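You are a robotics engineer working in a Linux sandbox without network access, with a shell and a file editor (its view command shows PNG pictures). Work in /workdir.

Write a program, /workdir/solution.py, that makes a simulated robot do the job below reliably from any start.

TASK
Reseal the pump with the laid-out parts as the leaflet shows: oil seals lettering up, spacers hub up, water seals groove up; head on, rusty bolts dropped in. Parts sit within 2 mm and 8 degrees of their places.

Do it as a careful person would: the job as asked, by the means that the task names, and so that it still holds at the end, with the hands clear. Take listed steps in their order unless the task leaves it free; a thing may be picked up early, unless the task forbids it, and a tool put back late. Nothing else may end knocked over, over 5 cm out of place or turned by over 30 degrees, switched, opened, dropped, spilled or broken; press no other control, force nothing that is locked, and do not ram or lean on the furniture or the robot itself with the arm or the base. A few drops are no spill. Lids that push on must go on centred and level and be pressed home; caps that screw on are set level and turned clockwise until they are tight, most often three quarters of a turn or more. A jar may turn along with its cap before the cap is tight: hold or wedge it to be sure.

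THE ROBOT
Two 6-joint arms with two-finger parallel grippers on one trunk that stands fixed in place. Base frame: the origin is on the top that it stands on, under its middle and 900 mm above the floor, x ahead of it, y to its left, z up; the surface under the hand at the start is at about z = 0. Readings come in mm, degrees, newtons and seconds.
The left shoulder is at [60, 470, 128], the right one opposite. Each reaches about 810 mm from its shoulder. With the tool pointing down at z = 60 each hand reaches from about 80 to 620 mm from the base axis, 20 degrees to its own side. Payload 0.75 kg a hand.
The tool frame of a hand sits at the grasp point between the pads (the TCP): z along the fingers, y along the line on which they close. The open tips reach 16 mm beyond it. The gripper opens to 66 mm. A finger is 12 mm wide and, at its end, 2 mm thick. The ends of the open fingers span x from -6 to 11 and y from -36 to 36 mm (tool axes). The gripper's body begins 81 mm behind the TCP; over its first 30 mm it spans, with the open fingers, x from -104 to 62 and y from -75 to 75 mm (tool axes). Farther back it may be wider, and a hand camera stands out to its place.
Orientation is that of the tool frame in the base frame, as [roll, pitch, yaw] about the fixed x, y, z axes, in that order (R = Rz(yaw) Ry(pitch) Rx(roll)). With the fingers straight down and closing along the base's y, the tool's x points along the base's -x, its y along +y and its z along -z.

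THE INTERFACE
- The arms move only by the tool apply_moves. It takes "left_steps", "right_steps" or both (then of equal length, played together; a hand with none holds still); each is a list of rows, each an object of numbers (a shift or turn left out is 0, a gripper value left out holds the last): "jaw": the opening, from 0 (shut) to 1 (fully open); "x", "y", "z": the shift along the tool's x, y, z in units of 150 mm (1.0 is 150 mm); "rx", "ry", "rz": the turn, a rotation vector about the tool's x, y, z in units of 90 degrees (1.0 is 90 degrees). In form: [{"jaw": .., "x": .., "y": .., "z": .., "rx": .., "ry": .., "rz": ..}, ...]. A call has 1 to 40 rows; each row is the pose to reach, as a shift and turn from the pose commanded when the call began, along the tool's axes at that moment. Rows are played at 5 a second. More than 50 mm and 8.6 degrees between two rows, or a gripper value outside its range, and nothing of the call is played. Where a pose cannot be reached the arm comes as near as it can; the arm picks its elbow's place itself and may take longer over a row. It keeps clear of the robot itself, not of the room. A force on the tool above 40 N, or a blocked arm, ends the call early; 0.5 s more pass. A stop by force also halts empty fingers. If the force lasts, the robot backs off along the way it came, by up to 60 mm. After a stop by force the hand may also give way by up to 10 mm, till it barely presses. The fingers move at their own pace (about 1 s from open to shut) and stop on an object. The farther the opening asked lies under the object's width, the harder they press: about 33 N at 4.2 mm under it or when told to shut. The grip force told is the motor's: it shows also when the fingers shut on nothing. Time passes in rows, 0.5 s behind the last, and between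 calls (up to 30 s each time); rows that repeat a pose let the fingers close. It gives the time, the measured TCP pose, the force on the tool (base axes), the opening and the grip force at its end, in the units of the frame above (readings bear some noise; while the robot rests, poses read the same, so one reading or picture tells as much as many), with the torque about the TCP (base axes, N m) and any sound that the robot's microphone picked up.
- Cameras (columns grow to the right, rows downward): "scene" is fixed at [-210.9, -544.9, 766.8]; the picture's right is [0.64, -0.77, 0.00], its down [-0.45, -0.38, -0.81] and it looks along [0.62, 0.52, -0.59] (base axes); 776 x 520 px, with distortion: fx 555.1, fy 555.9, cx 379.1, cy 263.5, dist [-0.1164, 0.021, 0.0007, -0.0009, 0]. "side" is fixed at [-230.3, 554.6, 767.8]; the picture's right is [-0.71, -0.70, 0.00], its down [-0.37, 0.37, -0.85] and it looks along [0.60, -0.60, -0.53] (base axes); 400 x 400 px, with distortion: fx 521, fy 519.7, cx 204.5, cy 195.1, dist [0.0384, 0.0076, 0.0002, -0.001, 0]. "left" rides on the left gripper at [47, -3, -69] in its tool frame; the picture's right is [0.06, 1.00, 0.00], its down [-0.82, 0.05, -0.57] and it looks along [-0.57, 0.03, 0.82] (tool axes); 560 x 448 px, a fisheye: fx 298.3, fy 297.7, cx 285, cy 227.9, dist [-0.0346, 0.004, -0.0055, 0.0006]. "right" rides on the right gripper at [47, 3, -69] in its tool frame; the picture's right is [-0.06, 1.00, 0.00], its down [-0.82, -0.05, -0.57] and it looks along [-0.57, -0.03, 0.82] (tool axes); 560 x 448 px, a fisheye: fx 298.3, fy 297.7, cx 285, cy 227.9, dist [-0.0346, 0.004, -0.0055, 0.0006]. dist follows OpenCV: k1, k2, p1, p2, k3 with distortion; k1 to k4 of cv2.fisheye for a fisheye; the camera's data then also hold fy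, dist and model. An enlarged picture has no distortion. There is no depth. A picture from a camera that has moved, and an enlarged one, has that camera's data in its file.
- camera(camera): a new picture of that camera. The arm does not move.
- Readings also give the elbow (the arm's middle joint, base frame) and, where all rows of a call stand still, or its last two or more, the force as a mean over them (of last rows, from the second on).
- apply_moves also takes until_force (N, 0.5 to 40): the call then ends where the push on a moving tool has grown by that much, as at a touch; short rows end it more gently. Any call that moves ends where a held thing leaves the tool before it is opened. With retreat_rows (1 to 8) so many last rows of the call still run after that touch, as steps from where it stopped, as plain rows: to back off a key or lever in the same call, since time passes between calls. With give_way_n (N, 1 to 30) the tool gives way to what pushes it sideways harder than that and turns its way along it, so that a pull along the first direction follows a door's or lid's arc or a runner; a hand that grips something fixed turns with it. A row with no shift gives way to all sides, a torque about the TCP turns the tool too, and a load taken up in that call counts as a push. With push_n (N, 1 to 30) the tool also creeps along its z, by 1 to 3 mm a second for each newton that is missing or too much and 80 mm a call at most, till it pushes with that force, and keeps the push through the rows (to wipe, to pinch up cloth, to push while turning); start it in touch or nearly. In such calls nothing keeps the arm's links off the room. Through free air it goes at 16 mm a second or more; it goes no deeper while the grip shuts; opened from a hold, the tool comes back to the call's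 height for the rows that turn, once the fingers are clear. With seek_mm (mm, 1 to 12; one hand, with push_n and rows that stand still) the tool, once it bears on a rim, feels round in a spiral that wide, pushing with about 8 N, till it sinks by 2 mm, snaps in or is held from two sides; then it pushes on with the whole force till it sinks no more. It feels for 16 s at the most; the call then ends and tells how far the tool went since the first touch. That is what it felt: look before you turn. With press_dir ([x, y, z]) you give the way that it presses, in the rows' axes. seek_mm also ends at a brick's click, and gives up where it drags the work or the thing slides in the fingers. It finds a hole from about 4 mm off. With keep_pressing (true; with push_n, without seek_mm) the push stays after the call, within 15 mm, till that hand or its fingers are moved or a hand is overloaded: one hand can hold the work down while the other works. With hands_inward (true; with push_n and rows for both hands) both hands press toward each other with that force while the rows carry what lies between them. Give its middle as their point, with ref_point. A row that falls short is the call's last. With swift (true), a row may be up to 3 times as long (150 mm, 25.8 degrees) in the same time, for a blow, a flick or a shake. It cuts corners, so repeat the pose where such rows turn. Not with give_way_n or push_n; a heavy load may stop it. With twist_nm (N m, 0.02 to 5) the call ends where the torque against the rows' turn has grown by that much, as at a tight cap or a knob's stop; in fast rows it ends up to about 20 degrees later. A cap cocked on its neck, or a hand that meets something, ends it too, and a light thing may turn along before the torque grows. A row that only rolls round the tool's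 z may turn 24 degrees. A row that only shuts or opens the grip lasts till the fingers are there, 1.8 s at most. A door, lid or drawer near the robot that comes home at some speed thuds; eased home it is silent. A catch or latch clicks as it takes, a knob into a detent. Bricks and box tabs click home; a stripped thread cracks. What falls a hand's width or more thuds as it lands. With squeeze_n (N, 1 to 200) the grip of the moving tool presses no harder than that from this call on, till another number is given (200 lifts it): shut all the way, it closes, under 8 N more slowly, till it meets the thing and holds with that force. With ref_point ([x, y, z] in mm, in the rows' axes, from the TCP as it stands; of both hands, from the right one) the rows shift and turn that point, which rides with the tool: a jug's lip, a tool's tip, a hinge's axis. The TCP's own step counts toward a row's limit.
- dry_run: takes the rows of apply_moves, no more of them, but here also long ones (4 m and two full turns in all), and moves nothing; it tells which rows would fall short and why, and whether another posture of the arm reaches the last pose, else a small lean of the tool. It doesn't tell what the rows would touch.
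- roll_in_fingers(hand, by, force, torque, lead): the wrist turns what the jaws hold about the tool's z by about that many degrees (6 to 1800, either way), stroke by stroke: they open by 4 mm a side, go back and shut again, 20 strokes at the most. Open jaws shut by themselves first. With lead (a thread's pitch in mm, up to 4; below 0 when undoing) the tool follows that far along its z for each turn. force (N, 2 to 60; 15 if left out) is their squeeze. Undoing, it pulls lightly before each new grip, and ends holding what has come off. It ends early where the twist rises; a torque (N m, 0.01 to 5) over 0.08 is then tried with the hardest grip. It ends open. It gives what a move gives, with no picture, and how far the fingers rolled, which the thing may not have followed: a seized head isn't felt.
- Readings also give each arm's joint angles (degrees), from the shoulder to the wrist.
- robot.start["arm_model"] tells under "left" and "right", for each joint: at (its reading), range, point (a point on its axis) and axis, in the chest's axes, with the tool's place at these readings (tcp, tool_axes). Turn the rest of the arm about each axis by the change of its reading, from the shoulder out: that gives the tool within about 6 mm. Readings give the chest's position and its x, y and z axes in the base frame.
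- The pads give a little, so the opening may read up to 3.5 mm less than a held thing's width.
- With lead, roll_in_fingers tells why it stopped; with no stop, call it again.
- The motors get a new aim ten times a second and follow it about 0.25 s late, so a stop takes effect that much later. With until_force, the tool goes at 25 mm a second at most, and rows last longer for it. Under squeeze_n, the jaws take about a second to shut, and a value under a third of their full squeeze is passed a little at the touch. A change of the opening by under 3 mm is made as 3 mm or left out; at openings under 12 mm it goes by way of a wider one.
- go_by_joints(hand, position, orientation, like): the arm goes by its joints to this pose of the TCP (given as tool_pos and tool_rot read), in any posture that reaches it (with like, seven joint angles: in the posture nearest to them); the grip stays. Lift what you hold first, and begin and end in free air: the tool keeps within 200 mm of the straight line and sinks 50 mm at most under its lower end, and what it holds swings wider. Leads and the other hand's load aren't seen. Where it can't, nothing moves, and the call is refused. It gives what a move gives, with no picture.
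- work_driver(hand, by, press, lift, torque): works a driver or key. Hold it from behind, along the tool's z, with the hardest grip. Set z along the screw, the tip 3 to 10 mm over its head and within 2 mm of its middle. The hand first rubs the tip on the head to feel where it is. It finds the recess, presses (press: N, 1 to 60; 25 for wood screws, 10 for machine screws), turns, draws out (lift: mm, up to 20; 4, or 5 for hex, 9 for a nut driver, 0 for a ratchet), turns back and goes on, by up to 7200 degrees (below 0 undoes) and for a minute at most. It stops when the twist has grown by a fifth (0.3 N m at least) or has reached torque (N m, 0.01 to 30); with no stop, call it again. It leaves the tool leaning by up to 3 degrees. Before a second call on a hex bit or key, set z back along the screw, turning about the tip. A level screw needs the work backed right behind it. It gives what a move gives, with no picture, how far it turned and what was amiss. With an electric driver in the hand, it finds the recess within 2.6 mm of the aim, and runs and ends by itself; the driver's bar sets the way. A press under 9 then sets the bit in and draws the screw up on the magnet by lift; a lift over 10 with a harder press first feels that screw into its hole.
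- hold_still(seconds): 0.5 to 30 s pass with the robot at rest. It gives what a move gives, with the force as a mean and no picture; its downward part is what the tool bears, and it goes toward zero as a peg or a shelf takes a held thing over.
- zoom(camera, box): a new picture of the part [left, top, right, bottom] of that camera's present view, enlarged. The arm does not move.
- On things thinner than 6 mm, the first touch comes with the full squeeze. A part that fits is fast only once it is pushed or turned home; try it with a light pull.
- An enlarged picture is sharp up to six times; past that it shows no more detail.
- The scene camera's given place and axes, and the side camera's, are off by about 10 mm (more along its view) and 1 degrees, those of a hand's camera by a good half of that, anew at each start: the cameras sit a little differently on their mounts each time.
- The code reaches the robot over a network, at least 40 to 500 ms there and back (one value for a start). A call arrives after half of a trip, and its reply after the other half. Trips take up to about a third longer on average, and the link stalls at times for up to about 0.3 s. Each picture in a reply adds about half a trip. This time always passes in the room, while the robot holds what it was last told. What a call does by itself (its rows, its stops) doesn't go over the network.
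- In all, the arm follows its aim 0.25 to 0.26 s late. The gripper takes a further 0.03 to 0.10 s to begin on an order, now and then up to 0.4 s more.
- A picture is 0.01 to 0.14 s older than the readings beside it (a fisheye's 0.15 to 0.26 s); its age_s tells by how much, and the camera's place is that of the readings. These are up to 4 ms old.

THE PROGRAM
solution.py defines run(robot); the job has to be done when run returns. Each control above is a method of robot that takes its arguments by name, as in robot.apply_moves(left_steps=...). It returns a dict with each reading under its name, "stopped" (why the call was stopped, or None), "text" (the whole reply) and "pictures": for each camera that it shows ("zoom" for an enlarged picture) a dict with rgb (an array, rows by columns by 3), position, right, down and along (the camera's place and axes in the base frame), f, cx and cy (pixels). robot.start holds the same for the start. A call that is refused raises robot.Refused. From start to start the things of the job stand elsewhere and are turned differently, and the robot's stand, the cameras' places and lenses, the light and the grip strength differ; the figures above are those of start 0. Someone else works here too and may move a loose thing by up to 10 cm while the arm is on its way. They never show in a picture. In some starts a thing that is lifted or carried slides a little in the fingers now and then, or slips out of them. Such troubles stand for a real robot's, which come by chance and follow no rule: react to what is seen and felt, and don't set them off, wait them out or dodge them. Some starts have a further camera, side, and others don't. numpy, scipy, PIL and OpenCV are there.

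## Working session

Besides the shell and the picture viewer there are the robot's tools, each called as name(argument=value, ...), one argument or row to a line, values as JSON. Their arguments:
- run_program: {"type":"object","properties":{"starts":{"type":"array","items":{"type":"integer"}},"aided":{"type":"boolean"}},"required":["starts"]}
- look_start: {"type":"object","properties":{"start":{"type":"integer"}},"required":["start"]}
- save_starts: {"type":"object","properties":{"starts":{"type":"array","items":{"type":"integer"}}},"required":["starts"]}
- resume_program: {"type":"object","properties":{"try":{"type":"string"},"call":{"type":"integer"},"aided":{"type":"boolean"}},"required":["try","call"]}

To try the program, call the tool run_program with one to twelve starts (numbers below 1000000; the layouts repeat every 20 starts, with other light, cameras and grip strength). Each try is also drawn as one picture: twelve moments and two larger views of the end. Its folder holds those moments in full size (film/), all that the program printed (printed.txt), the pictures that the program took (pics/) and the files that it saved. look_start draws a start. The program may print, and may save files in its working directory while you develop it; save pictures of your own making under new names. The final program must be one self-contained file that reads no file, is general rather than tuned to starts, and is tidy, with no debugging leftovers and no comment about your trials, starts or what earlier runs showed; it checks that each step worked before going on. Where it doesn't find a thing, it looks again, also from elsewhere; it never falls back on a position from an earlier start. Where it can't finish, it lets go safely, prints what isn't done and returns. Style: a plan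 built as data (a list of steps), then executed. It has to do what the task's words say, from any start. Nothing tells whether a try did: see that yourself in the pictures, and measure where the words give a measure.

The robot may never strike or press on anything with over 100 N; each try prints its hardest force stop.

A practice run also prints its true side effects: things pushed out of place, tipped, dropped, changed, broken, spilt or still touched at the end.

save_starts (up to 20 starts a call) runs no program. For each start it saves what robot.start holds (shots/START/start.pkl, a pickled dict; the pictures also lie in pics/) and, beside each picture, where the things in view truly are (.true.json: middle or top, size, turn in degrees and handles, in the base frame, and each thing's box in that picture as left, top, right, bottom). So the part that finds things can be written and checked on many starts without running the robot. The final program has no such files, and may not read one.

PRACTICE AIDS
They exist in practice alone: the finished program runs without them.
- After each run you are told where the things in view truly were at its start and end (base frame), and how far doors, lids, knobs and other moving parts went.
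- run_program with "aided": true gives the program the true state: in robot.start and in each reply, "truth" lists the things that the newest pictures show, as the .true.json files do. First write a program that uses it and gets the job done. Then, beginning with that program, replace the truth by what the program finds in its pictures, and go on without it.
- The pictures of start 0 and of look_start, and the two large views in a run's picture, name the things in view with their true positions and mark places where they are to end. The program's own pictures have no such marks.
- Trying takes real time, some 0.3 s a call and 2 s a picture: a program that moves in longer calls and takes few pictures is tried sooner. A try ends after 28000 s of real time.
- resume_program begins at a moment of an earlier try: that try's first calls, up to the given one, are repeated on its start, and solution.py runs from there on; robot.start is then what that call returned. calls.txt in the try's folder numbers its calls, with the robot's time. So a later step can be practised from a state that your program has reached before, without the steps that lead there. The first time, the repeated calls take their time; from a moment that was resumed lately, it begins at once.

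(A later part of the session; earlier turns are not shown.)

```bash
cd /workdir; cat dev/src/e_see.py dev/src/g_stock.py
```

```text
# ---------------------------------------------------------------- seeing the parts from close by

LEVEL = np.eye(3)
FIXED = 0.01


def shape_of(kind):
    return "spacer" if kind.endswith("spacer") else kind


def lying_bolt(middle, way):
    """The pose of a bolt on the bench whose head lies toward a heading from its middle."""
    rot = rot_z(way) @ rot_y(87)
    return Pose(middle + 17 * rot[:, 2], rot)


def resting(kind, spot, way):
    """The pose of a ring or bolt that lies at a spot of the bench top."""
    return lying_bolt(spot + 4.1 * UP, way) if kind == "bolt" else Pose(spot, rot_z(way))


def middle_of(kind, pose):
    return pose({"bolt": -17, "head": 24}.get(kind, 3) * UP)


def see_ring(picture, shape, rough, reach):
    """A ring that lies on the bench, level or with one side propped on something."""
    def fitted(start, tilt, reaches):
        return Fit([picture], partial(outline, feet=False), start, (2, 2, 2, tilt, tilt, FIXED), LEVEL, reaches, yellow)

    outline, yellow = partial(ring_outline, shape), float(shape == "spacer")
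    start, _ = best_match(picture, outline, [Pose(rough.p, LEVEL)], reach, 3, yellow=yellow)
    level, tilted = fitted(start, 1, (14, 8, 5, 3)), [fitted(start, 8, (18, 14, 10, 8, 5, 3))]
    if max(level.share, tilted[0].share) < 0.72:
        propped = [Pose(rough.p + 0.15 * tilt * UP, turn(np.cross(UP, low) * tilt))
                   for tilt in (9, 18) for low in spokes(10)]
        tilted.append(fitted(best_match(picture, outline, propped, reach, 3, yellow=yellow)[0], 6, (14, 10, 8, 5, 3)))
    return max([level] + tilted, key=lambda fit: fit.share + 0.06 * (fit is level))


def face_shades(picture, pose, radii, z):
    """Logarithms of the brightness on circles round a ring's axis: radius by angle."""
    points = pose(np.multiply.outer(radii, spokes(216)) + z * UP)
    return np.log(picture.sample(cv2.GaussianBlur(picture.gray(), (0, 0), 1.1), picture.project(points)) + 3)


def groove_depth(picture, pose):
    """How much darker the middle of a seal's face is than its inner lip."""
    lip, middle = (face_shades(picture, pose, radii, 4.9).mean(0) for radii in ((6.6, 6.9), (8.2, 8.5, 8.8)))
    return float(np.median(lip - middle))


def lettering(picture, pose):
    """How strongly the eight lettered panels of an oil seal show on a ring's face."""
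    shade = face_shades(picture, pose, np.linspace(7.7, 8.9, 5), 4.5).mean(0)
    ripple = np.clip(shade - ndimage.median_filter(shade, 31, mode="wrap"), -0.5, 0.5)
    return float(abs(np.fft.rfft(ripple)[8])) * 2 / len(ripple)


def see_seal(picture, rough, reach):
    """The fit and the kind of a dark ring on the bench; a plain washer has no kind."""
    water = see_ring(picture, "water seal", rough, reach)
    if water.share_of(3) > 0.7 and groove_depth(picture, water.pose) > 0.3:
        return water, "water seal"
    oil = see_ring(picture, "oil seal", rough, reach)
    return oil, "oil seal" if lettering(picture, oil.pose) > 0.1 else None


def brassiness(pictures, place):
    """How yellow a spacer is beside the bench top, over the views that are free of glare."""
    radii, values = np.arange(7, 23, 0.7), []
    for picture in pictures:
        uv = picture.project(place + 3 * UP + np.multiply.outer(radii, spokes(48)))
        if (25 < angle_between(picture.camera.p - place, UP) < 70 and picture.shows(uv).all()
                and picture.sample(picture.arm.open_view, uv).all()):
            rgb = picture.sample(picture.rgb.astype(np.float32), uv)
            yellow = np.log((rgb[..., 1] + 4) / (rgb[..., 2] + 4))
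            yellow = (yellow - np.median(yellow[radii > 17]))[radii < 13.5]
            brass = (yellow > 0.2) & (rgb[radii < 13.5].max(2) < 250)
            if brass.mean() > 0.4:
                values.append(np.median(yellow[brass]))
    return float(np.mean(values)) if values else math.nan


def see_bolt(picture, rough, reach):
    way, middle = heading(rough.rot[:, 2]), middle_of("bolt", rough)
    roughs = [lying_bolt(middle, way + back + d) for back in (0, 180) for d in range(-9, 10, 3)]
    start, _ = best_match(picture, bolt_outline, roughs, reach, 4)
    start = Fit([picture], bolt_outline, start, (2, 2, 1.5, 1, 1, 5)).pose
    return Fit([picture], bolt_outline, start, (2, 2, 1.2, 1.2, 1.2, 5), reaches=(6, 4, 3))


def see_head(picture, rough, reach, turns=range(-6, 7, 2)):
    """The standing head, and how clearly its fifth boss tells which way round it is."""
    start, _ = best_match(picture, head_outline, [Pose(rough.p, rot_z(d) @ rough.rot) for d in turns], reach, 2, yellow=1)
    fits = [Fit([picture], head_outline, Pose(start.p, rot_z(back) @ start.rot), (3, 3, 2, 0.3, 0.3, 3),
                reaches=(8, 6, 4, 3), yellow=1, least=0.04) for back in (0, 180)]
    return max(fits, key=lambda fit: fit.evidence(4)), abs(fits[0].evidence(4) - fits[1].evidence(4))


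def see_held_head(picture, hold):
    """The head between the fingers: it can slide down and swivel about the line on which they close."""
    rough = picture.tool @ hold
    fits = [Fit([picture], head_outline, rough.shifted(-slid * UP), (1, 1.5, 2, 2, 1, 1.5), rough.rot,
                (14, 10, 8, 6, 4, 3), 1, 0.04) for slid in (0, 4, 8, 12)]
    return max(fits, key=lambda fit: fit.share)


def see_pump(pictures, rough, reach):
    roughs = [Pose(rough.p, rot_z(d) @ rough.rot) for d in range(-4, 5, 2)]
    start, _ = best_match(pictures[-1], pump_outline, roughs, reach, 2)
    return Fit(pictures, pump_outline, start, (3, 3, 3, 0.2, 0.2, 2), reaches=(10, 8, 6, 4, 3), least=0.03)


def see_held_ring(picture, shape, hold, plunger=None):
    """A ring between the fingers: it can slide along them and swivel about the line on which they close."""
    tool, yellow = picture.tool, float(shape == "spacer")
    squash = max(0.0, 1 - (picture.jaw + 0.3) / 21) if shape == "water seal" else 0.0

    def outline(pose, picture):
        whole = ring_outline(shape, pose, picture, plunger=plunger)
        whole.points = whole.points - squash * np.outer((whole.points - pose.p) @ tool.rot[:, 1], tool.rot[:, 1])
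        return whole

    roughs = [tool @ Pose(hold.p + z * UP, rot_y(tilt) @ hold.rot) for z in (-2, 0, 2) for tilt in (-12, 0, 12)]
    slid = tool.inv() @ best_match(picture, outline, roughs, 2.5, 3, yellow=yellow)[0]
    slid.p[1] = hold.p[1]
    fits = [Fit([picture], outline, tool @ start, (1.5, 0.5, 1.2, 1.5, 6, FIXED), tool.rot, reaches, yellow)
            for start, reaches in ((hold, (24, 18, 14, 10, 8, 5, 3)), (slid, (12, 10, 8, 5, 3)))]
    return fits[int(fits[1].share > fits[0].share + 0.03)]


def see_held_bolt(picture, hold):
    """A bolt whose head is between the fingers; as it can swivel there, its two ends are sought apart."""
    def outline(pose, picture, groups=(0, 1, 2, 3)):
        whole = Outline.join([bolt_outline(pose, picture), Outline.join([circle(3 * UP, 4.6, 32, group=1)], pose)])
        whole.contrast = whole.contrast * (whole.group != 1)
        whole.visible = whole.visible & np.isin(whole.group, groups)
        return whole

    def sight(groups, z, reach):
        point = rough(z * UP)
        scale = picture.focal[0] / norm(point - eye)
        scores, shifts = shift_scores(picture, outline(rough, picture, groups), reach * scale, 3)
        scores = scores - 0.12 * np.hypot(*np.meshgrid(shifts, shifts)) / (reach * scale)
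        row, column = np.unravel_index(scores.argmax(), scores.shape)
        return picture.camera.rot @ picture.rays(picture.project(point) + [shifts[column], shifts[row]])

    rough, eye = picture.tool @ hold, picture.camera.p
    head, ray = sight([1], 0, 4) * norm(rough.p - eye), sight([2, 3], -BOLT_LENGTH, 7)
    tip = ray * (ray @ head + math.sqrt(max(BOLT_LENGTH ** 2 - norm(np.cross(ray, head)) ** 2, 0)))
    start = Pose(eye + head, swing(rough.rot[:, 2], head - tip) @ rough.rot)
    return Fit([picture], outline, start, (0.8, 0.6, 0.8, 2, 2, 2), picture.tool.rot, (7, 5, 3))


def see_boss(picture, rough, reach):
    """The top of one of the head's bosses, with its hole."""
    start, _ = best_match(picture, boss_outline, [Pose(rough, LEVEL)], reach, 2, yellow=1)
    return Fit([picture], boss_outline, start, (1, 1, 0.7, FIXED, FIXED, FIXED), reaches=(8, 6, 4, 3), yellow=1, least=0.04)


def steel_share(picture, point, offsets, dark=0):
    """How many spots near a point (mm toward the camera, sideways and up) show steel, not brass or its glare."""
    spots = point + np.array(list(product(*offsets))) @ rot_z(heading(picture.camera.p - point)).T
    light, yellow = picture.sample(edge_channels(picture), picture.project(spots)[None])[0].T
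    return float(np.mean((yellow < 0.14) & (light < 150) | (light < dark)))


def covers_far_side(picture, boss):
    """Whether a bolt hides the far side of a boss's top; in the shade it mirrors the brass."""
    return steel_share(picture, boss, ((-5.5, -4.5), (-1.2, 0, 1.2), [0]), 45) > 0.6


def shank_in_boss(picture, boss):
    """Whether a bolt's shank covers the far side of a boss's top and leaves its near side free."""
    note("shank", covers_far_side(picture, boss), steel_share(picture, boss, ((4.8, 5.6), (-1.2, 0, 1.2), [0])))
    return covers_far_side(picture, boss) and steel_share(picture, boss, ((4.8, 5.6), (-1.2, 0, 1.2), [0])) < 0.4


def see_dropped_bolt(picture, boss):
    """Whether a boss is "empty", or its bolt is "standing" on the pump's top or is "down"."""
    (down, lead), (standing, rival) = (
        best_match(picture, partial(filled_boss_outline, height), [Pose(boss, LEVEL)], 4, 2, yellow=1)
        for height in (0, STANDING_HEIGHT))
    note("standing", lead, rival)
    if not covers_far_side(picture, (down if lead > rival else standing).p):
        return "empty"
    return "down" if lead > rival + 0.18 else "standing"


def see_plunger(picture, top, floor, slides):
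    """The top of a plunger that may have slid by any of these heights; rings hide it up to a floor."""
    def outline(pose, picture):
        return plunger_outline(pose, picture, min(10.0, pose.p[2] - floor))

    start, _ = best_match(picture, outline, [Pose(top + z * UP, LEVEL) for z in slides], 1.0, 2)
    return Fit([picture], outline, start, (0.7, 0.7, 0.2 * np.ptp(slides) + 0.1, FIXED, FIXED, FIXED),
               reaches=(8, 6, 4, 3), least=0.03)


def see_threaded_ring(picture, shape, top, seat):
    """A ring on a plunger: level at any height down to its seat, or hanging askew from the plunger's top."""
    outline, yellow = partial(ring_outline, shape, plunger=top), float(shape == "spacer")
    level = [Pose(np.r_[top[:2], z], LEVEL) for z in np.arange(seat - 1, top[2] + 1, 0.7)]
    askew = [Pose(top + 0.7 * low - (1 + 0.07 * tilt) * UP, turn(np.cross(UP, low) * tilt))
             for tilt in (7, 14, 21, 28, 35) for low in spokes(16)]
    starts = [best_match(picture, outline, roughs, reach, 2, yellow=yellow)[0] for roughs, reach in ((level, 0.6), (askew, 2.5))]
    fits = [Fit([picture], outline, start, (0.8, 0.8, 3, 6, 6, FIXED), reaches=(12, 10, 8, 6, 4, 3), yellow=yellow)
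            for start in starts]
    return fits[int(fits[1].share > fits[0].share + 0.03)]
# ---------------------------------------------------------------- taking stock

NO_LOAD = np.zeros((0, 3))
SPACERS = ("scuffed spacer", "clean spacer", "clean spacer")


def cheapest(options, surcharge=lambda option: 0.0):
    """Of tuples that begin with a cost, the cheapest with its surcharge added; None if all are infinite."""
    best = (math.inf,)
    for option in sorted(options, key=lambda option: option[0]):
        if option[0] >= best[0]:
            break
        cost = option[0] + surcharge(option)
        if cost < best[0]:
            best = (cost,) + option[1:]
    return best if best[0] < math.inf else None


class Workcell:
    """The two arms and what they know of the bench."""

    def __init__(self, robot):
        self.left, self.right = self.arms = [Arm(robot, hand) for hand in HANDS]
        self.left.other, self.right.other = self.right, self.left
        self.parts, self.bench, self.pump, self.active = [], None, None, None
        self.level, self.surveys = 0.0, 0
        self.spacer_tops, self.bosses, self.bolt_views = {}, {}, {}

    # -- moving about

    def use(self, arm):
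        """Get the other arm out of the way."""
        if self.active not in (None, arm):
            park(self.active)
        self.active = arm

    def go(self, arm, goal, jaw=None, load=NO_LOAD, pace=35.0):
        """Travel to a true pose, as low as the things on the way allow."""
        self.use(arm)
        clearance = Clearance(self.bench, max(arm.jaw, jaw or 0))
        for _ in range(3):
            for height in range(30, 250, 20):
                legs = arm.route(goal, height, pace)
                swing_over = arm.steps(legs[0][0], legs[1][0], 12, False)
                if clearance.passes([arm.true_pose(q) for q in swing_over], load):
                    break
            stopped = arm.follow(legs, jaw)
            if not stopped or (stopped == OUT_OF_REACH and norm(arm.true_pose().p - goal.p) < 12):
                return
        raise Failed("the %s arm was stopped on its way" % arm.hand)

    def view(self, point, distance, arms=None, yaws=range(-180, 180, 15), slant=18.0):
        """Bring a hand camera to look at a point from about this slant; gives the arm."""
        def blocked(option):
            _, arm, pose = option
            return 0.0 if clearance.passes([pose], NO_LOAD) and clearance.shows(pose(arm.mount.p), point) else math.inf

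        clearance, options = Clearance(self.bench, OPEN), []
        for arm, yaw, lean, aim in product(arms or self.arms, yaws, range(-40, 21, 10), (TIP, TIP + 22 * EX)):
            sight = unit(aim - arm.mount.p)
            pose = pose_at(point, arm.mount.p + distance * sight, attitude(yaw, lean))
            q = arm.joints(pose)
            if q is not None:
                cost = arm.strain(q) + 0.6 * abs(angle_between(pose.rot @ sight, -UP) - slant)
                options.append((cost + 0.03 * np.abs(q - arm.q).max() + 8 * (arm is not self.active), arm, pose))
        best = cheapest(options, blocked)
        if best is None:
            if distance > 260:
                raise Failed("no hand can get a view of %s" % np.round(point))
            return self.view(point, distance + 30, arms, yaws, slant)
        self.go(best[1], best[2], OPEN)
        return best[1]

    # -- the survey

    def survey(self):
        """Pictures of the whole bench; the first ones calibrate the arms, later ones come from elsewhere."""
        pictures = []
        if self.bench is None:
            for arm in self.arms:
                arm.take_command()
            self.active = self.left
        for arm in reversed(self.arms):
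            self.use(arm)
            for pose in survey_poses(arm, self.surveys):
                if self.bench is None:
                    arm.travel(pose, 150)
                else:
                    while not Clearance(self.bench, OPEN).passes([pose], NO_LOAD):
                        pose = pose.shifted(20 * UP)
                    if arm.margin(arm.joints(pose)) < 3:
                        continue
                    self.go(arm, pose, OPEN)
                pictures.append(arm.look())
        self.surveys += 1
        if self.bench is None:
            calibrate(self.arms, pictures)
        return pictures

    def take_stock(self):
        """Survey the bench and make out the parts that are new or have moved."""
        pictures = self.survey()
        chart = Map(pictures, self.level + 3)
        measured = self.pump is not None
        if not measured:
            middle, yaw, score = chart.pump()
            if score < 0.4:
                raise Lost("the pump was not found")
        pump = self.pump if measured else Pose(middle + PUMP_HEIGHT * UP, rot_z(yaw))
        before = [part for part in self.parts if not part.fitted]
        self.parts = [part for part in self.parts if part.fitted]
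        for seen in self.candidates(chart, pump):
            same = [part for part in before if part.kind.endswith(seen.kind) and radial(part.middle - seen.middle) < 7]
            self.parts.append(same[0] if same else seen)
        self.name_spacers(pictures)
        self.bench = Bench(chart, pump, self.parts)
        if not measured:
            self.measure_pump()
        self.name_seals()
        self.bench = Bench(chart, self.pump, self.parts)
        note("stock", [(p.kind, p.middle) for p in self.parts])

    def candidates(self, chart, pump):
        """What the map shows of loose parts, clear of the pump and the head."""
        def loose(spot):
            x, y, _ = pump.inv()(spot)
            return (abs(x) > 66 or not -97 < y < 140) and not any((np.abs(head.pose.inv()(spot))[:2] < (32, 68)).all()
                                                                  for head in heads)

        heads, table = [], self.level * UP
        middle, yaw, score = chart.head()
        if score > 0.45 and not self.count("head", fitted=True):
            heads.append(Part("head", Pose(middle + table, rot_z(yaw))))
        parts = list(heads)
        for kind, found, count in (("seal", chart.seals(), 9), ("spacer", chart.spacers(), 3), ("bolt", chart.bolts(), 5)):
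            found = [spot for spot in found if loose(spot[0])]
            for spot in [spot for spot in found if spot[1] > 0.45 * found[0][1]][:count - self.count(kind, fitted=True)]:
                parts.append(Part(kind, resting(kind, spot[0] + table, spot[2] if kind == "bolt" else 0)))
        return parts

    def count(self, kind, fitted=None):
        return sum(part.kind.endswith(kind) and fitted in (None, part.fitted) for part in self.parts)

    def name_spacers(self, pictures):
        """Of the spacers without a name, the dullest is the scuffed one if that is missing."""
        names = list(SPACERS)
        for part in self.parts:
            if part.kind in names:
                names.remove(part.kind)
        nameless = [(brassiness(pictures, part.pose.p), part) for part in self.parts if part.kind == "spacer"]
        note("spacers", [(b, p.pose.p) for b, p in nameless])
        if len(set(names)) == 1 or (len(nameless) == len(names) and not any(math.isnan(b) for b, _ in nameless)):
            for name, (_, part) in zip(names, sorted(nameless, key=lambda pair: pair[0])):
                part.kind = name

    def name_seals(self):
        """Look at the dark rings from close by, the likeliest first, till six seals are known."""
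        while self.count("oil seal") < 3 or self.count("water seal") < 3:
            nameless = [part for part in self.parts if part.kind == "seal"]
            if not nameless:
                break
            part = max(nameless[:max(1, 6 - self.count(" seal"))], key=lambda part: part.pose.p[1])
            fit, kind = see_seal(self.view(part.middle, 125).zoom(part.middle, 22), part.pose, 6)
            note("inspect", kind, part.pose.p, fit.pose.p, angle_between(fit.pose.rot[:, 2], UP), fit.share)
            part.kind, part.pose = kind or "seal", fit.pose
            if kind is None:
                self.parts.remove(part)
        self.parts[:] = [part for part in self.parts if part.kind != "seal"]
        levels = [part.pose.p[2] for part in self.parts if part.kind.endswith("seal") and not part.fitted]
        if len(levels) > 3:
            change = float(np.median(levels)) - self.level
            self.level += change
            for part in self.parts:
                if not part.fitted and not part.kind.endswith("seal"):
                    part.pose = part.pose.shifted(change * UP)

    def measure_pump(self):
        pictures, pump = [], self.bench.pump
        for yaw, slant, reach in ((-90, 17, 24), (-45, 27, 5)):
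            self.view(pump.p, 175, [self.left], [heading(pump.rot[:, 0]) + yaw], slant)
            pictures.append(self.left.zoom(pump(np.r_[HOLES, PLUNGERS]), reach + 5))
            fit = see_pump(pictures, pump, reach)
            pump = fit.pose
            note("pump", pump.p, heading(pump.rot[:, 0]), fit.share, [fit.share_of(k) for k in range(6)])
        if fit.share < 0.45:
            raise Lost("the pump's holes and plungers were not made out")
        self.pump = self.bench.pump = pump
        self.plungers = pump(PLUNGERS)
```

```bash
cd /workdir; cat dev/src/h_handle.py dev/src/k_bolts.py dev/src/z_plan.py
```

```text
# ---------------------------------------------------------------- picking up and putting down

# A spacer is taken by its hub, the fingertips resting on its flange. A water seal is too soft for a
# squeeze: the fingers are set a little under its width.
Grip = namedtuple("Grip", "width opening level top squeeze")
GRIPS = {"oil seal": Grip(20.0, 29, 0.2, 1.0, 12), "spacer": Grip(18.5, 23, 2.9, 4.5, 15),
         "water seal": Grip(21.0, 30, 0.2, 1.0, None), "bolt": Grip(10.0, 19, 0.0, 0.0, FULL_SQUEEZE)}
FITTING_LEANS = {"ring": range(-10, 6, 5), "bolt": [-35]}
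CARRYING_LEANS = range(-45, 11, 5)
HELD, WELL_SEEN = 0.3, 0.5  # shares of a held part's outline


def grip_of(part):
    return GRIPS[shape_of(part.kind)]


def grasp_pose(part, yaw, lean, roll=0.0):
    """The tool's pose for taking a part, with the lower corner of the fingertips at their level."""
    rot, sine = turn(roll * rot_z(yaw)[:, 0]) @ attitude(yaw, lean), math.sin(math.radians(lean))
    if part.kind == "bolt":
        return pose_at(part.pose.p + 0.1 * abs(roll) * UP, TIP + (-3 * sine, 0, -5.4 + 3.3 * abs(sine)), rot)
    shift = 4.8 * np.clip(-sine / 0.57, -1, 1)
    level = grip_of(part).level + (6 - abs(shift)) * abs(sine)
    axis = part.pose.rot[:, 2] if angle_between(part.pose.rot[:, 2], UP) > 7 else UP
    return pose_at(part.pose.p + level * axis, TIP + shift * EX, swing(UP, axis) @ rot)


def load_points(part):
    """The lowest points of a held part, in the tool's frame."""
    return part.hold(np.outer((0, -BOLT_LENGTH), UP) if part.kind == "bolt" else 13 * spokes(4))


def suits_fitting(part):
    """Whether a part points the right way in the fingers."""
    x, y, z = -part.hold.rot[:, 2]
    if part.kind == "bolt":
        return x < 0 and 0.4 < z < 0.85 and abs(y) < 0.25
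    return abs(x) < 0.3 and abs(y) < 0.1


class Handler(Workcell):
    """Takes rings and bolts from the bench and moves them on it."""

    def best_grasp(self, part, arms, leans):
        """Cost, arm, yaw, lean and roll of the best way to take a part; None if there is none."""
        clearance = Clearance(self.bench, grip_of(part).width + 9, part)
        yaws, rolls = range(-180, 180, 10), [0]
        if part.kind == "bolt":
            yaws = [heading(-part.pose.rot[:, 2])]
            if leans is CARRYING_LEANS:
                yaws, rolls, leans = yaws + [yaws[0] + 180], range(-18, 19, 6), range(-45, 31, 5)
        options = []
        for arm, yaw, lean, roll in product(arms, yaws, leans, rolls):
            pose = grasp_pose(part, yaw, lean, roll)
            cost = arm.strain(arm.joints(pose)) + 0.12 * abs(lean) + 0.7 * abs(roll)
            options.append((cost, pose, arm, yaw, lean, roll))
        best = cheapest(options, lambda option: clearance.cost(option[1]))
        return best and (best[0],) + best[2:]

    def relocate(self, part, picture):
        """Find a part on the bench anew in a close picture."""
        shape = shape_of(part.kind)
        fit = see_bolt(picture, part.pose, 7) if shape == "bolt" else see_ring(picture, shape, part.pose, 7)
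        note("relocate", part.kind, fit.pose.p, fit.pose.p - part.pose.p, angle_between(fit.pose.rot[:, 2], UP), fit.share)
        if fit.share < 0.45:
            raise Lost("the %s is not where it lay" % part.kind)
        part.pose = fit.pose

    def hover(self, part, arm, *angles):
        """Look at a part from just behind the pose in which it is taken."""
        goal = grasp_pose(part, *angles)
        back = goal.rot @ unit(arm.mount.p - TIP)
        self.go(arm, goal.shifted(min(22 / back[2], 36) * back), grip_of(part).width + 16)
        self.relocate(part, arm.zoom(part.middle, 30 if part.kind == "bolt" else 22))

    def straddle(self, part, arm, goal):
        """Lower the open fingers round a part. They come down on an arc, so they aim at the part's top."""
        opening, top = grip_of(part).opening, grip_of(part).top
        aim, level = goal.shifted(top * UP), goal(TIP)[2]
        arm.follow([(arm.above(aim, 11 - top / 2), 12, True)], opening)
        arm.align(TIP, aim(TIP), 0.8)
        arm.lower(TIP, level - 0.8 * (part.kind == "bolt"), urges=1)
        if shape_of(part.kind) == "spacer" and arm.true_pose()(TIP)[2] > level + 3.2:
            note("on the hub", arm.true_pose()(TIP) - goal(TIP))
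            arm.lower(TIP, level + 9)  # a finger stands on the hub: open wider and push the hub to the middle
            arm.grip(opening + 7)
            arm.lower(TIP, level + 2.6)
            arm.grip(opening - 1.5)
            arm.lower(TIP, level, urges=1)

    def pick(self, part, arm, yaw, lean, roll):
        """Take a part from the bench; gives how well it is seen in the fingers."""
        if part.kind == "bolt":
            yaw += wrap(2 * (heading(part.pose.rot[:, 2]) - yaw)) / 2
        goal = grasp_pose(part, yaw, lean, roll)
        self.straddle(part, arm, goal)
        note("down", arm.true_pose()(TIP) - goal(TIP), arm.hand, yaw, lean, roll)
        if part.kind == "bolt":  # the fingertips on the bench tell its depth in the picture
            sight, higher = arm.true_pose()(arm.mount.p) - part.pose.p, arm.true_pose()(TIP)[2] - goal(TIP)[2]
            part.pose = part.pose.shifted(sight / sight[2] * np.clip(0.8 * higher - 0.2, -1, 2.5))
        return self.take(part, arm)

    def close_on(self, part, arm):
        width, opening, _, _, squeeze = grip_of(part)
        if squeeze:
            return arm.grip(0, squeeze)
        for under in (1.3, 1.8, 2.4):
            arm.grip(width - under)
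            if arm.jaw < width - 0.5:
                return
            arm.grip(opening)

    def take(self, part, arm):
        """Close the fingers on a part that is between them and lift it; gives how surely it is held.

        The opening tells that a bolt is held by its head; a ring is looked at.
        """
        self.close_on(part, arm)
        taken_at = arm.true_pose()
        part.hold = taken_at.inv() @ part.pose
        part.hold.p[1] = TIP[1]
        part.first_hold = part.hold
        arm.move(taken_at.shifted(5 * UP), taken_at.shifted(20 * UP), pace=5)
        share = float(self.is_gripped(part, arm))
        if share and part.kind != "bolt":
            share = self.measure_hold(part, arm, arm.zoom(arm.true_pose()(load_points(part)), 9))
        if share < HELD:
            note("not held", part.kind, arm.jaw)
            if arm.jaw > 0.5:
                arm.move(taken_at.shifted(4 * UP), pace=5)
            self.release(part, arm)
        return share

    def is_gripped(self, part, arm):
        return arm.jaw > 0.72 * grip_of(part).width

    def check_held(self, part, arm):
        if not self.is_gripped(part, arm):
            part.hold = None
            raise Lost("the %s has slipped out of the fingers" % part.kind)

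    def measure_hold(self, part, arm, picture, plunger=None):
        """Measure how a part sits in the fingers; gives how well it is seen."""
        shape = shape_of(part.kind)
        fit = see_held_bolt(picture, part.hold) if shape == "bolt" else see_held_ring(picture, shape, part.hold, plunger)
        hold, share = picture.tool.inv() @ fit.pose, fit.share * self.is_gripped(part, arm)
        note("hold", part.kind, hold.p, hold.p - part.hold.p, angle_between(hold.rot[:, 2], part.hold.rot[:, 2]), fit.share, "jaw", arm.jaw)
        if share >= HELD:
            part.hold = hold
        return share

    def release(self, part, arm, rise=20.0):
        width, opening, _, _, _ = grip_of(part)
        arm.grip(max(arm.jaw, width) + min(7, opening - width))
        part.hold = None
        arm.rise(rise, 6)

    def free_spot(self, part, arm):
        """The pose on the bench to which an arm can bring the part it holds and where the left hand takes it well."""
        room, clearance = self.bench.room(), Clearance(self.bench, grip_of(part).width + 9)
        bolt, here, unhold = part.kind == "bolt", arm.true_pose().p, part.hold.inv()

        def ease(option):
            laid = option[1]
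            way = heading(-laid.pose.rot[:, 2]) if bolt else heading(laid.pose.p - self.left.kin.shoulder)
            pose, again = laid.pose @ unhold, grasp_pose(laid, way, -35 * bolt)
            cost = 0.5 * (arm.strain(arm.joints(pose)) + self.left.strain(self.left.joints(again)))
            return cost if cost == math.inf else cost + clearance.cost(pose) + clearance.cost(again)

        options = []
        for x, y in product(range(130, 500, 12), range(-60, 440, 12)):
            spot = vec(x, y, self.level)
            for way in range(0, 360, 30) if self.bench.under(room, spot) > 20 else ():
                laid = Part(part.kind, resting(part.kind, spot, way))
                gap = self.bench.under(room, laid.pose(np.outer((0, -17, -34) if bolt else (0,), UP))).min()
                if gap > 20:
                    options.append((max(0, 38 - gap) + 0.03 * radial(spot - here), laid))
        best = cheapest(options, ease)
        return (best[1] if best else part).pose

    def put_down(self, part, arm):
        if part.kind == "bolt":  # if it has swivelled, the bench turns it back
            part.hold = part.first_hold
        laid = self.free_spot(part, arm)
        goal = laid @ part.hold.inv()
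        self.go(arm, goal.shifted(12 * UP), load=load_points(part))
        arm.lower(TIP, goal(TIP)[2] - 1.5)
        part.pose = Pose(np.r_[arm.true_pose()(part.hold.p)[:2], laid.p[2]], laid.rot)
        note("put down", part.pose.p, (goal(TIP) - arm.true_pose()(TIP)))
        self.release(part, arm)

    def choose_grasp(self, part, moves):
        """The arm and its angles for fitting a part, or else for moving it to a better spot."""
        direct = self.best_grasp(part, [self.left], FITTING_LEANS["bolt" if part.kind == "bolt" else "ring"])
        if direct and direct[0] < 15 + 4 * (part.kind == "bolt") + 10 * moves:
            return direct[1:]
        carry = self.best_grasp(part, self.arms, CARRYING_LEANS)
        if carry is None:
            raise Failed("no hand can take the %s" % part.kind)
        return (direct if direct and direct[0] < carry[0] + 15 else carry)[1:]

    def fetch(self, part):
        """Get a part into the left hand, held as it has to be for fitting."""
        for moves in range(6):
            grasp, axis = self.choose_grasp(part, moves), part.pose.rot[:, 2]
            self.hover(part, *grasp)
            if axis @ part.pose.rot[:, 2] < 0:  # a bolt lies the other way round
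                grasp = self.choose_grasp(part, moves)
                self.hover(part, *grasp)
            arm, share = grasp[0], self.pick(part, *grasp)
            if share > WELL_SEEN and arm is self.left and suits_fitting(part):
                return
            if share >= HELD:
                self.put_down(part, arm)
        raise Lost("the %s could not be gripped well" % part.kind)
# ---------------------------------------------------------------- dropping the bolts in

BOLT_TILT = 18.0
# Places of a bolt's tip at a boss: mm toward its low side, mm up, share of the tilt.
SIGHTED, DIPPED, SUNK = (10, 32, 1), (-1.8, -2.5, 1), (0, -12, 0)
# Where the tip is set down, try after try: mm aside, mm short of the hole's middle, mm pressed.
BOLT_TRIES = [(0, 1.8, 4.5), (0, 2.4, 5.5), (1.0, 1.8, 4.5), (-1.0, 1.8, 4.5)]
STANDING_BOLT = BOSS_HEIGHT + 16


class BoltFitter(HeadFitter):
    """Drops bolts into the head's bosses."""

    @property
    def head(self):
        return next(part for part in self.parts if part.kind == "head")

    def bolt_over(self, part, boss, way, side, beyond, up, share):
        """The tool's pose that holds a bolt's tip over a boss.

        The bolt leans toward one finger, for it would swivel if it leant any other way.
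        """
        low, rot = side * rot_z(way)[:, 1], attitude(way + 180)
        rot = turn(np.cross(UP, low) * share * BOLT_TILT) @ swing(rot @ part.hold.rot[:, 2], UP) @ rot
        return pose_at(boss + beyond * low + up * UP, part.hold(-BOLT_LENGTH * UP), rot)

    def approach(self, part, boss):
        """The hand's heading and the side to which the bolt leans; None if this grip allows none."""
        def nearness(option):
            poses = option[1]
            tilted, deep = (self.head.pose.inv() @ pose for pose in poses[1:])
            gaps = [gap_to_head(tilted(finger_points(10)), STANDING_BOLT).min() - 4,
                    gap_to_head(tilted(part.hold(np.outer((3, -3, -9, -15), UP)))).min() - 9,
                    gap_to_head(deep(finger_points(14)), STANDING_BOLT).min() - 1]
            clear = min(gaps) > -3.7 and all(clearance.clear(pose(BODY), 5) for pose in poses)
            return 4 * sum(max(0, 1.5 - gap) for gap in gaps) if clear else math.inf

        arm, clearance, options = self.left, Clearance(self.bench, 14), []
        for way, side in product(range(-180, 180, 5), (-1, 1)):
            poses = [self.bolt_over(part, boss, way, side, *step) for step in (SIGHTED, DIPPED, SUNK)]
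            options.append((0.5 * sum(arm.strain(arm.joints(pose)) for pose in poses), poses, way, side))
        best = cheapest(options, nearness)
        return best and best[2:]

    def sight_bolt(self, part, index):
        """Measure the held bolt and its boss in one picture; gives the approach, or None for a poor grip."""
        arm, boss = self.left, self.bosses[index]
        approach = self.approach(part, boss)
        if approach is None:
            return None
        self.go(arm, self.bolt_over(part, boss, *approach, *SIGHTED), load=load_points(part))
        self.check_held(part, arm)
        picture = arm.zoom(np.r_[[boss], arm.true_pose()(load_points(part))], 10)
        if self.measure_hold(part, arm, picture) < HELD or not suits_fitting(part):
            return None
        fit = see_boss(picture, boss, 4.5)
        note("boss", index, fit.pose.p - boss, fit.share, approach, arm.q)
        if fit.share > 0.6:
            boss[:] = fit.pose.p
        return approach

    def hook_in(self, part, index, approach, attempt):
        """Dip the low edge of a bolt's tip into a boss, draw it across and stand it up; gives whether it is in."""
        arm, boss, tip = self.left, self.bosses[index], part.hold(-BOLT_LENGTH * UP)
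        aside, back, press = BOLT_TRIES[attempt % len(BOLT_TRIES)]
        at = partial(self.bolt_over, part, boss + aside * rot_z(approach[0])[:, 0], *approach)
        outward = unit((boss - arm.kin.shoulder) * [1, 1, 0])

        def beyond_and_up():
            offset = (arm.true_pose()(tip) - boss) @ rot_z(approach[0])
            note("tip", offset * [1, approach[1], 1])
            return approach[1] * offset[1], offset[2]

        note("try", attempt, aside, back, press)
        arm.move(at(3 - back, 12, 1), at(-back, 8, 1), at(-back, 5, 1), pace=5)
        arm.align(tip, at(-back, 0, 1)(tip) - 0.6 * outward, 0.7, 4)
        arm.lower(tip, boss[2] - press, 1.5, rest=2)
        up = beyond_and_up()[1]
        for draw in (1, 2.5, 4.5, 7):
            arm.drag(tip, at(draw, min(up - 2, -press), 1)(tip))
            beyond, up = beyond_and_up()
            if beyond > -0.2:
                break
        arm.move(at(draw + 1, -5, 0.5), at(draw + 0.5, -7, 0), pace=1.5, rest=2)
        if beyond_and_up()[1] < -1.5:
            arm.move(at(*SUNK), pace=1.5, rest=2)
            if beyond_and_up()[1] < -6.5 and shank_in_boss(arm.zoom(boss, 16), boss):
                return True
        note("missed")
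        arm.move(at(0, 8, 0), at(3, 18, 0.5), pace=5)
        return False

    def bolt_state(self, index):
        """Look at the bolt in a boss from where it was let go."""
        arm, boss, view = self.left, self.bosses[index], self.bolt_views[index]
        if norm(arm.true_pose().p - view.p) > 8:
            self.go(arm, view, 30)
        return see_dropped_bolt(arm.zoom(boss + 12 * UP, 24), boss)

    def drop_bolt(self, part, index):
        arm = self.left
        self.bosses.setdefault(index, self.head.pose(HOLES[index] + BOSS_HEIGHT * UP))
        for attempt in range(4 * len(BOLT_TRIES)):
            if part.hold is None:
                self.fetch(part)
            approach = self.sight_bolt(part, index)
            if approach and self.hook_in(part, index, approach, attempt):
                break
            if approach is None or (attempt + 1) % len(BOLT_TRIES) == 0:
                self.check_held(part, arm)
                self.put_down(part, arm)
        else:
            raise Failed("the bolt does not go into its hole")
        arm.grip(14)
        part.hold, part.pose = None, Pose(self.bosses[index], LEVEL)
        above = arm.true_pose().shifted(14 * UP)
        arm.move(above, above.shifted(-42 * rot_z(approach[0])[:, 0]), pace=8)
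        arm.grip(30)
        self.bolt_views[index] = arm.true_pose()
        state = self.bolt_state(index)
        note("RESULT bolt", index, state)
        if state == "empty":
            raise Lost("the bolt is not in its hole")

    def work_head_about(self, end, attempt):
        """Twist the head to and fro by an outer tower, drawing it every way in turn, each time a little harder."""
        arm, phase = self.left, np.linspace(0, 2 * math.pi, 81)[1:]
        self.close_on_tower(self.head, arm, tower_grasp(-90, -5).shifted(30 * end * EY))
        start, way = arm.true_pose(), phase / 2 + attempt
        out = rot_z(heading(start.p - arm.kin.shoulder)) * min(1 + 0.3 * attempt, 2.2)
        petals = np.sin(2.5 * phase)[:, None] * np.c_[4 * np.cos(way), 11 * np.sin(way), 0 * way]
        arm.move(*[pose_at(start(TIP) + out @ petal, TIP, rot_z(twist) @ start.rot)
                   for petal, twist in zip(petals, 2 * np.sin(10 * phase))], rest=2)
        arm.relax()
        self.head.hold = None
        arm.grip(38)
        arm.rise(30)

    def settle_bolts(self):
        """Bolts stand on the pump's top where the head sits a little off; work it about till all have dropped."""
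        standing = sorted(self.bolt_views)
        for attempt in range(16):
            note("settle", attempt, standing)
            while standing and self.bolt_state(standing[-1]) == "down":
                standing.pop()
            if not standing:
                return
            end = np.sign(HOLES[standing[-1], 1])
            self.work_head_about(end if end and attempt % 3 < 2 else (-1) ** attempt, attempt)
        raise Failed("not all bolts drop into the pump")
# ---------------------------------------------------------------- the plan

class Mechanic(BoltFitter):
    """Carries out the steps of the plan."""

    def empty_hands(self):
        for part in self.parts:
            if part.hold is not None and part.kind == "head":
                self.set_head_back(part, self.active)
            elif part.hold is not None:
                self.put_down(part, self.active)

    def choose(self, kind):
        parts = [part for part in self.parts if part.kind == kind and not part.fitted]
        if not parts:
            raise Lost("no %s was found" % kind)
        return min(parts, key=lambda part: radial(part.middle - self.left.kin.shoulder))

    def perform(self, step):
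        """Do one step; where something is not found, look round again and start the step anew."""
        trouble = None
        for _ in range(4):
            try:
                if trouble or self.pump is None:
                    self.empty_hands()
                    self.take_stock()
                if step.kind is None:
                    return step.action(self)
                part = self.choose(step.kind)
                step.action(self, part, step.place)
                part.fitted = True
                return
            except Lost as lost:
                note("LOST", lost)
                trouble = lost
        raise trouble

    def stand_clear(self):
        self.empty_hands()
        for arm in self.arms:
            park(arm)


Step = namedtuple("Step", "name action kind place", defaults=(None, None))
PLAN = ([Step("oil seal on plunger %d" % (k + 1), Mechanic.thread_ring, "oil seal", k) for k in range(3)]
        + [Step("%s on plunger %d" % (kind, k + 1), Mechanic.thread_ring, kind, k) for k, kind in enumerate(SPACERS)]
        + [Step("water seal on plunger %d" % (k + 1), Mechanic.lay_ring, "water seal", k) for k in range(3)]
        + [Step("head on the pump", Mechanic.fit_head, "head")]
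        + [Step("bolt in boss %d" % (k + 1), Mechanic.drop_bolt, "bolt", k) for k in range(5)]
        + [Step("all bolts down", Mechanic.settle_bolts)])


def run(robot):
    mechanic, steps = Mechanic(robot), list(PLAN)
    try:
        while steps:
            mechanic.perform(steps[0])
            steps.pop(0)
    except Exception as trouble:
        print("Stopped: %s. Not done: %s." % (trouble, ", ".join(step.name for step in steps)))
    try:
        mechanic.stand_clear()
    except (Failed, robot.Refused) as trouble:
        print("The hands could not stand clear: %s." % trouble)
```

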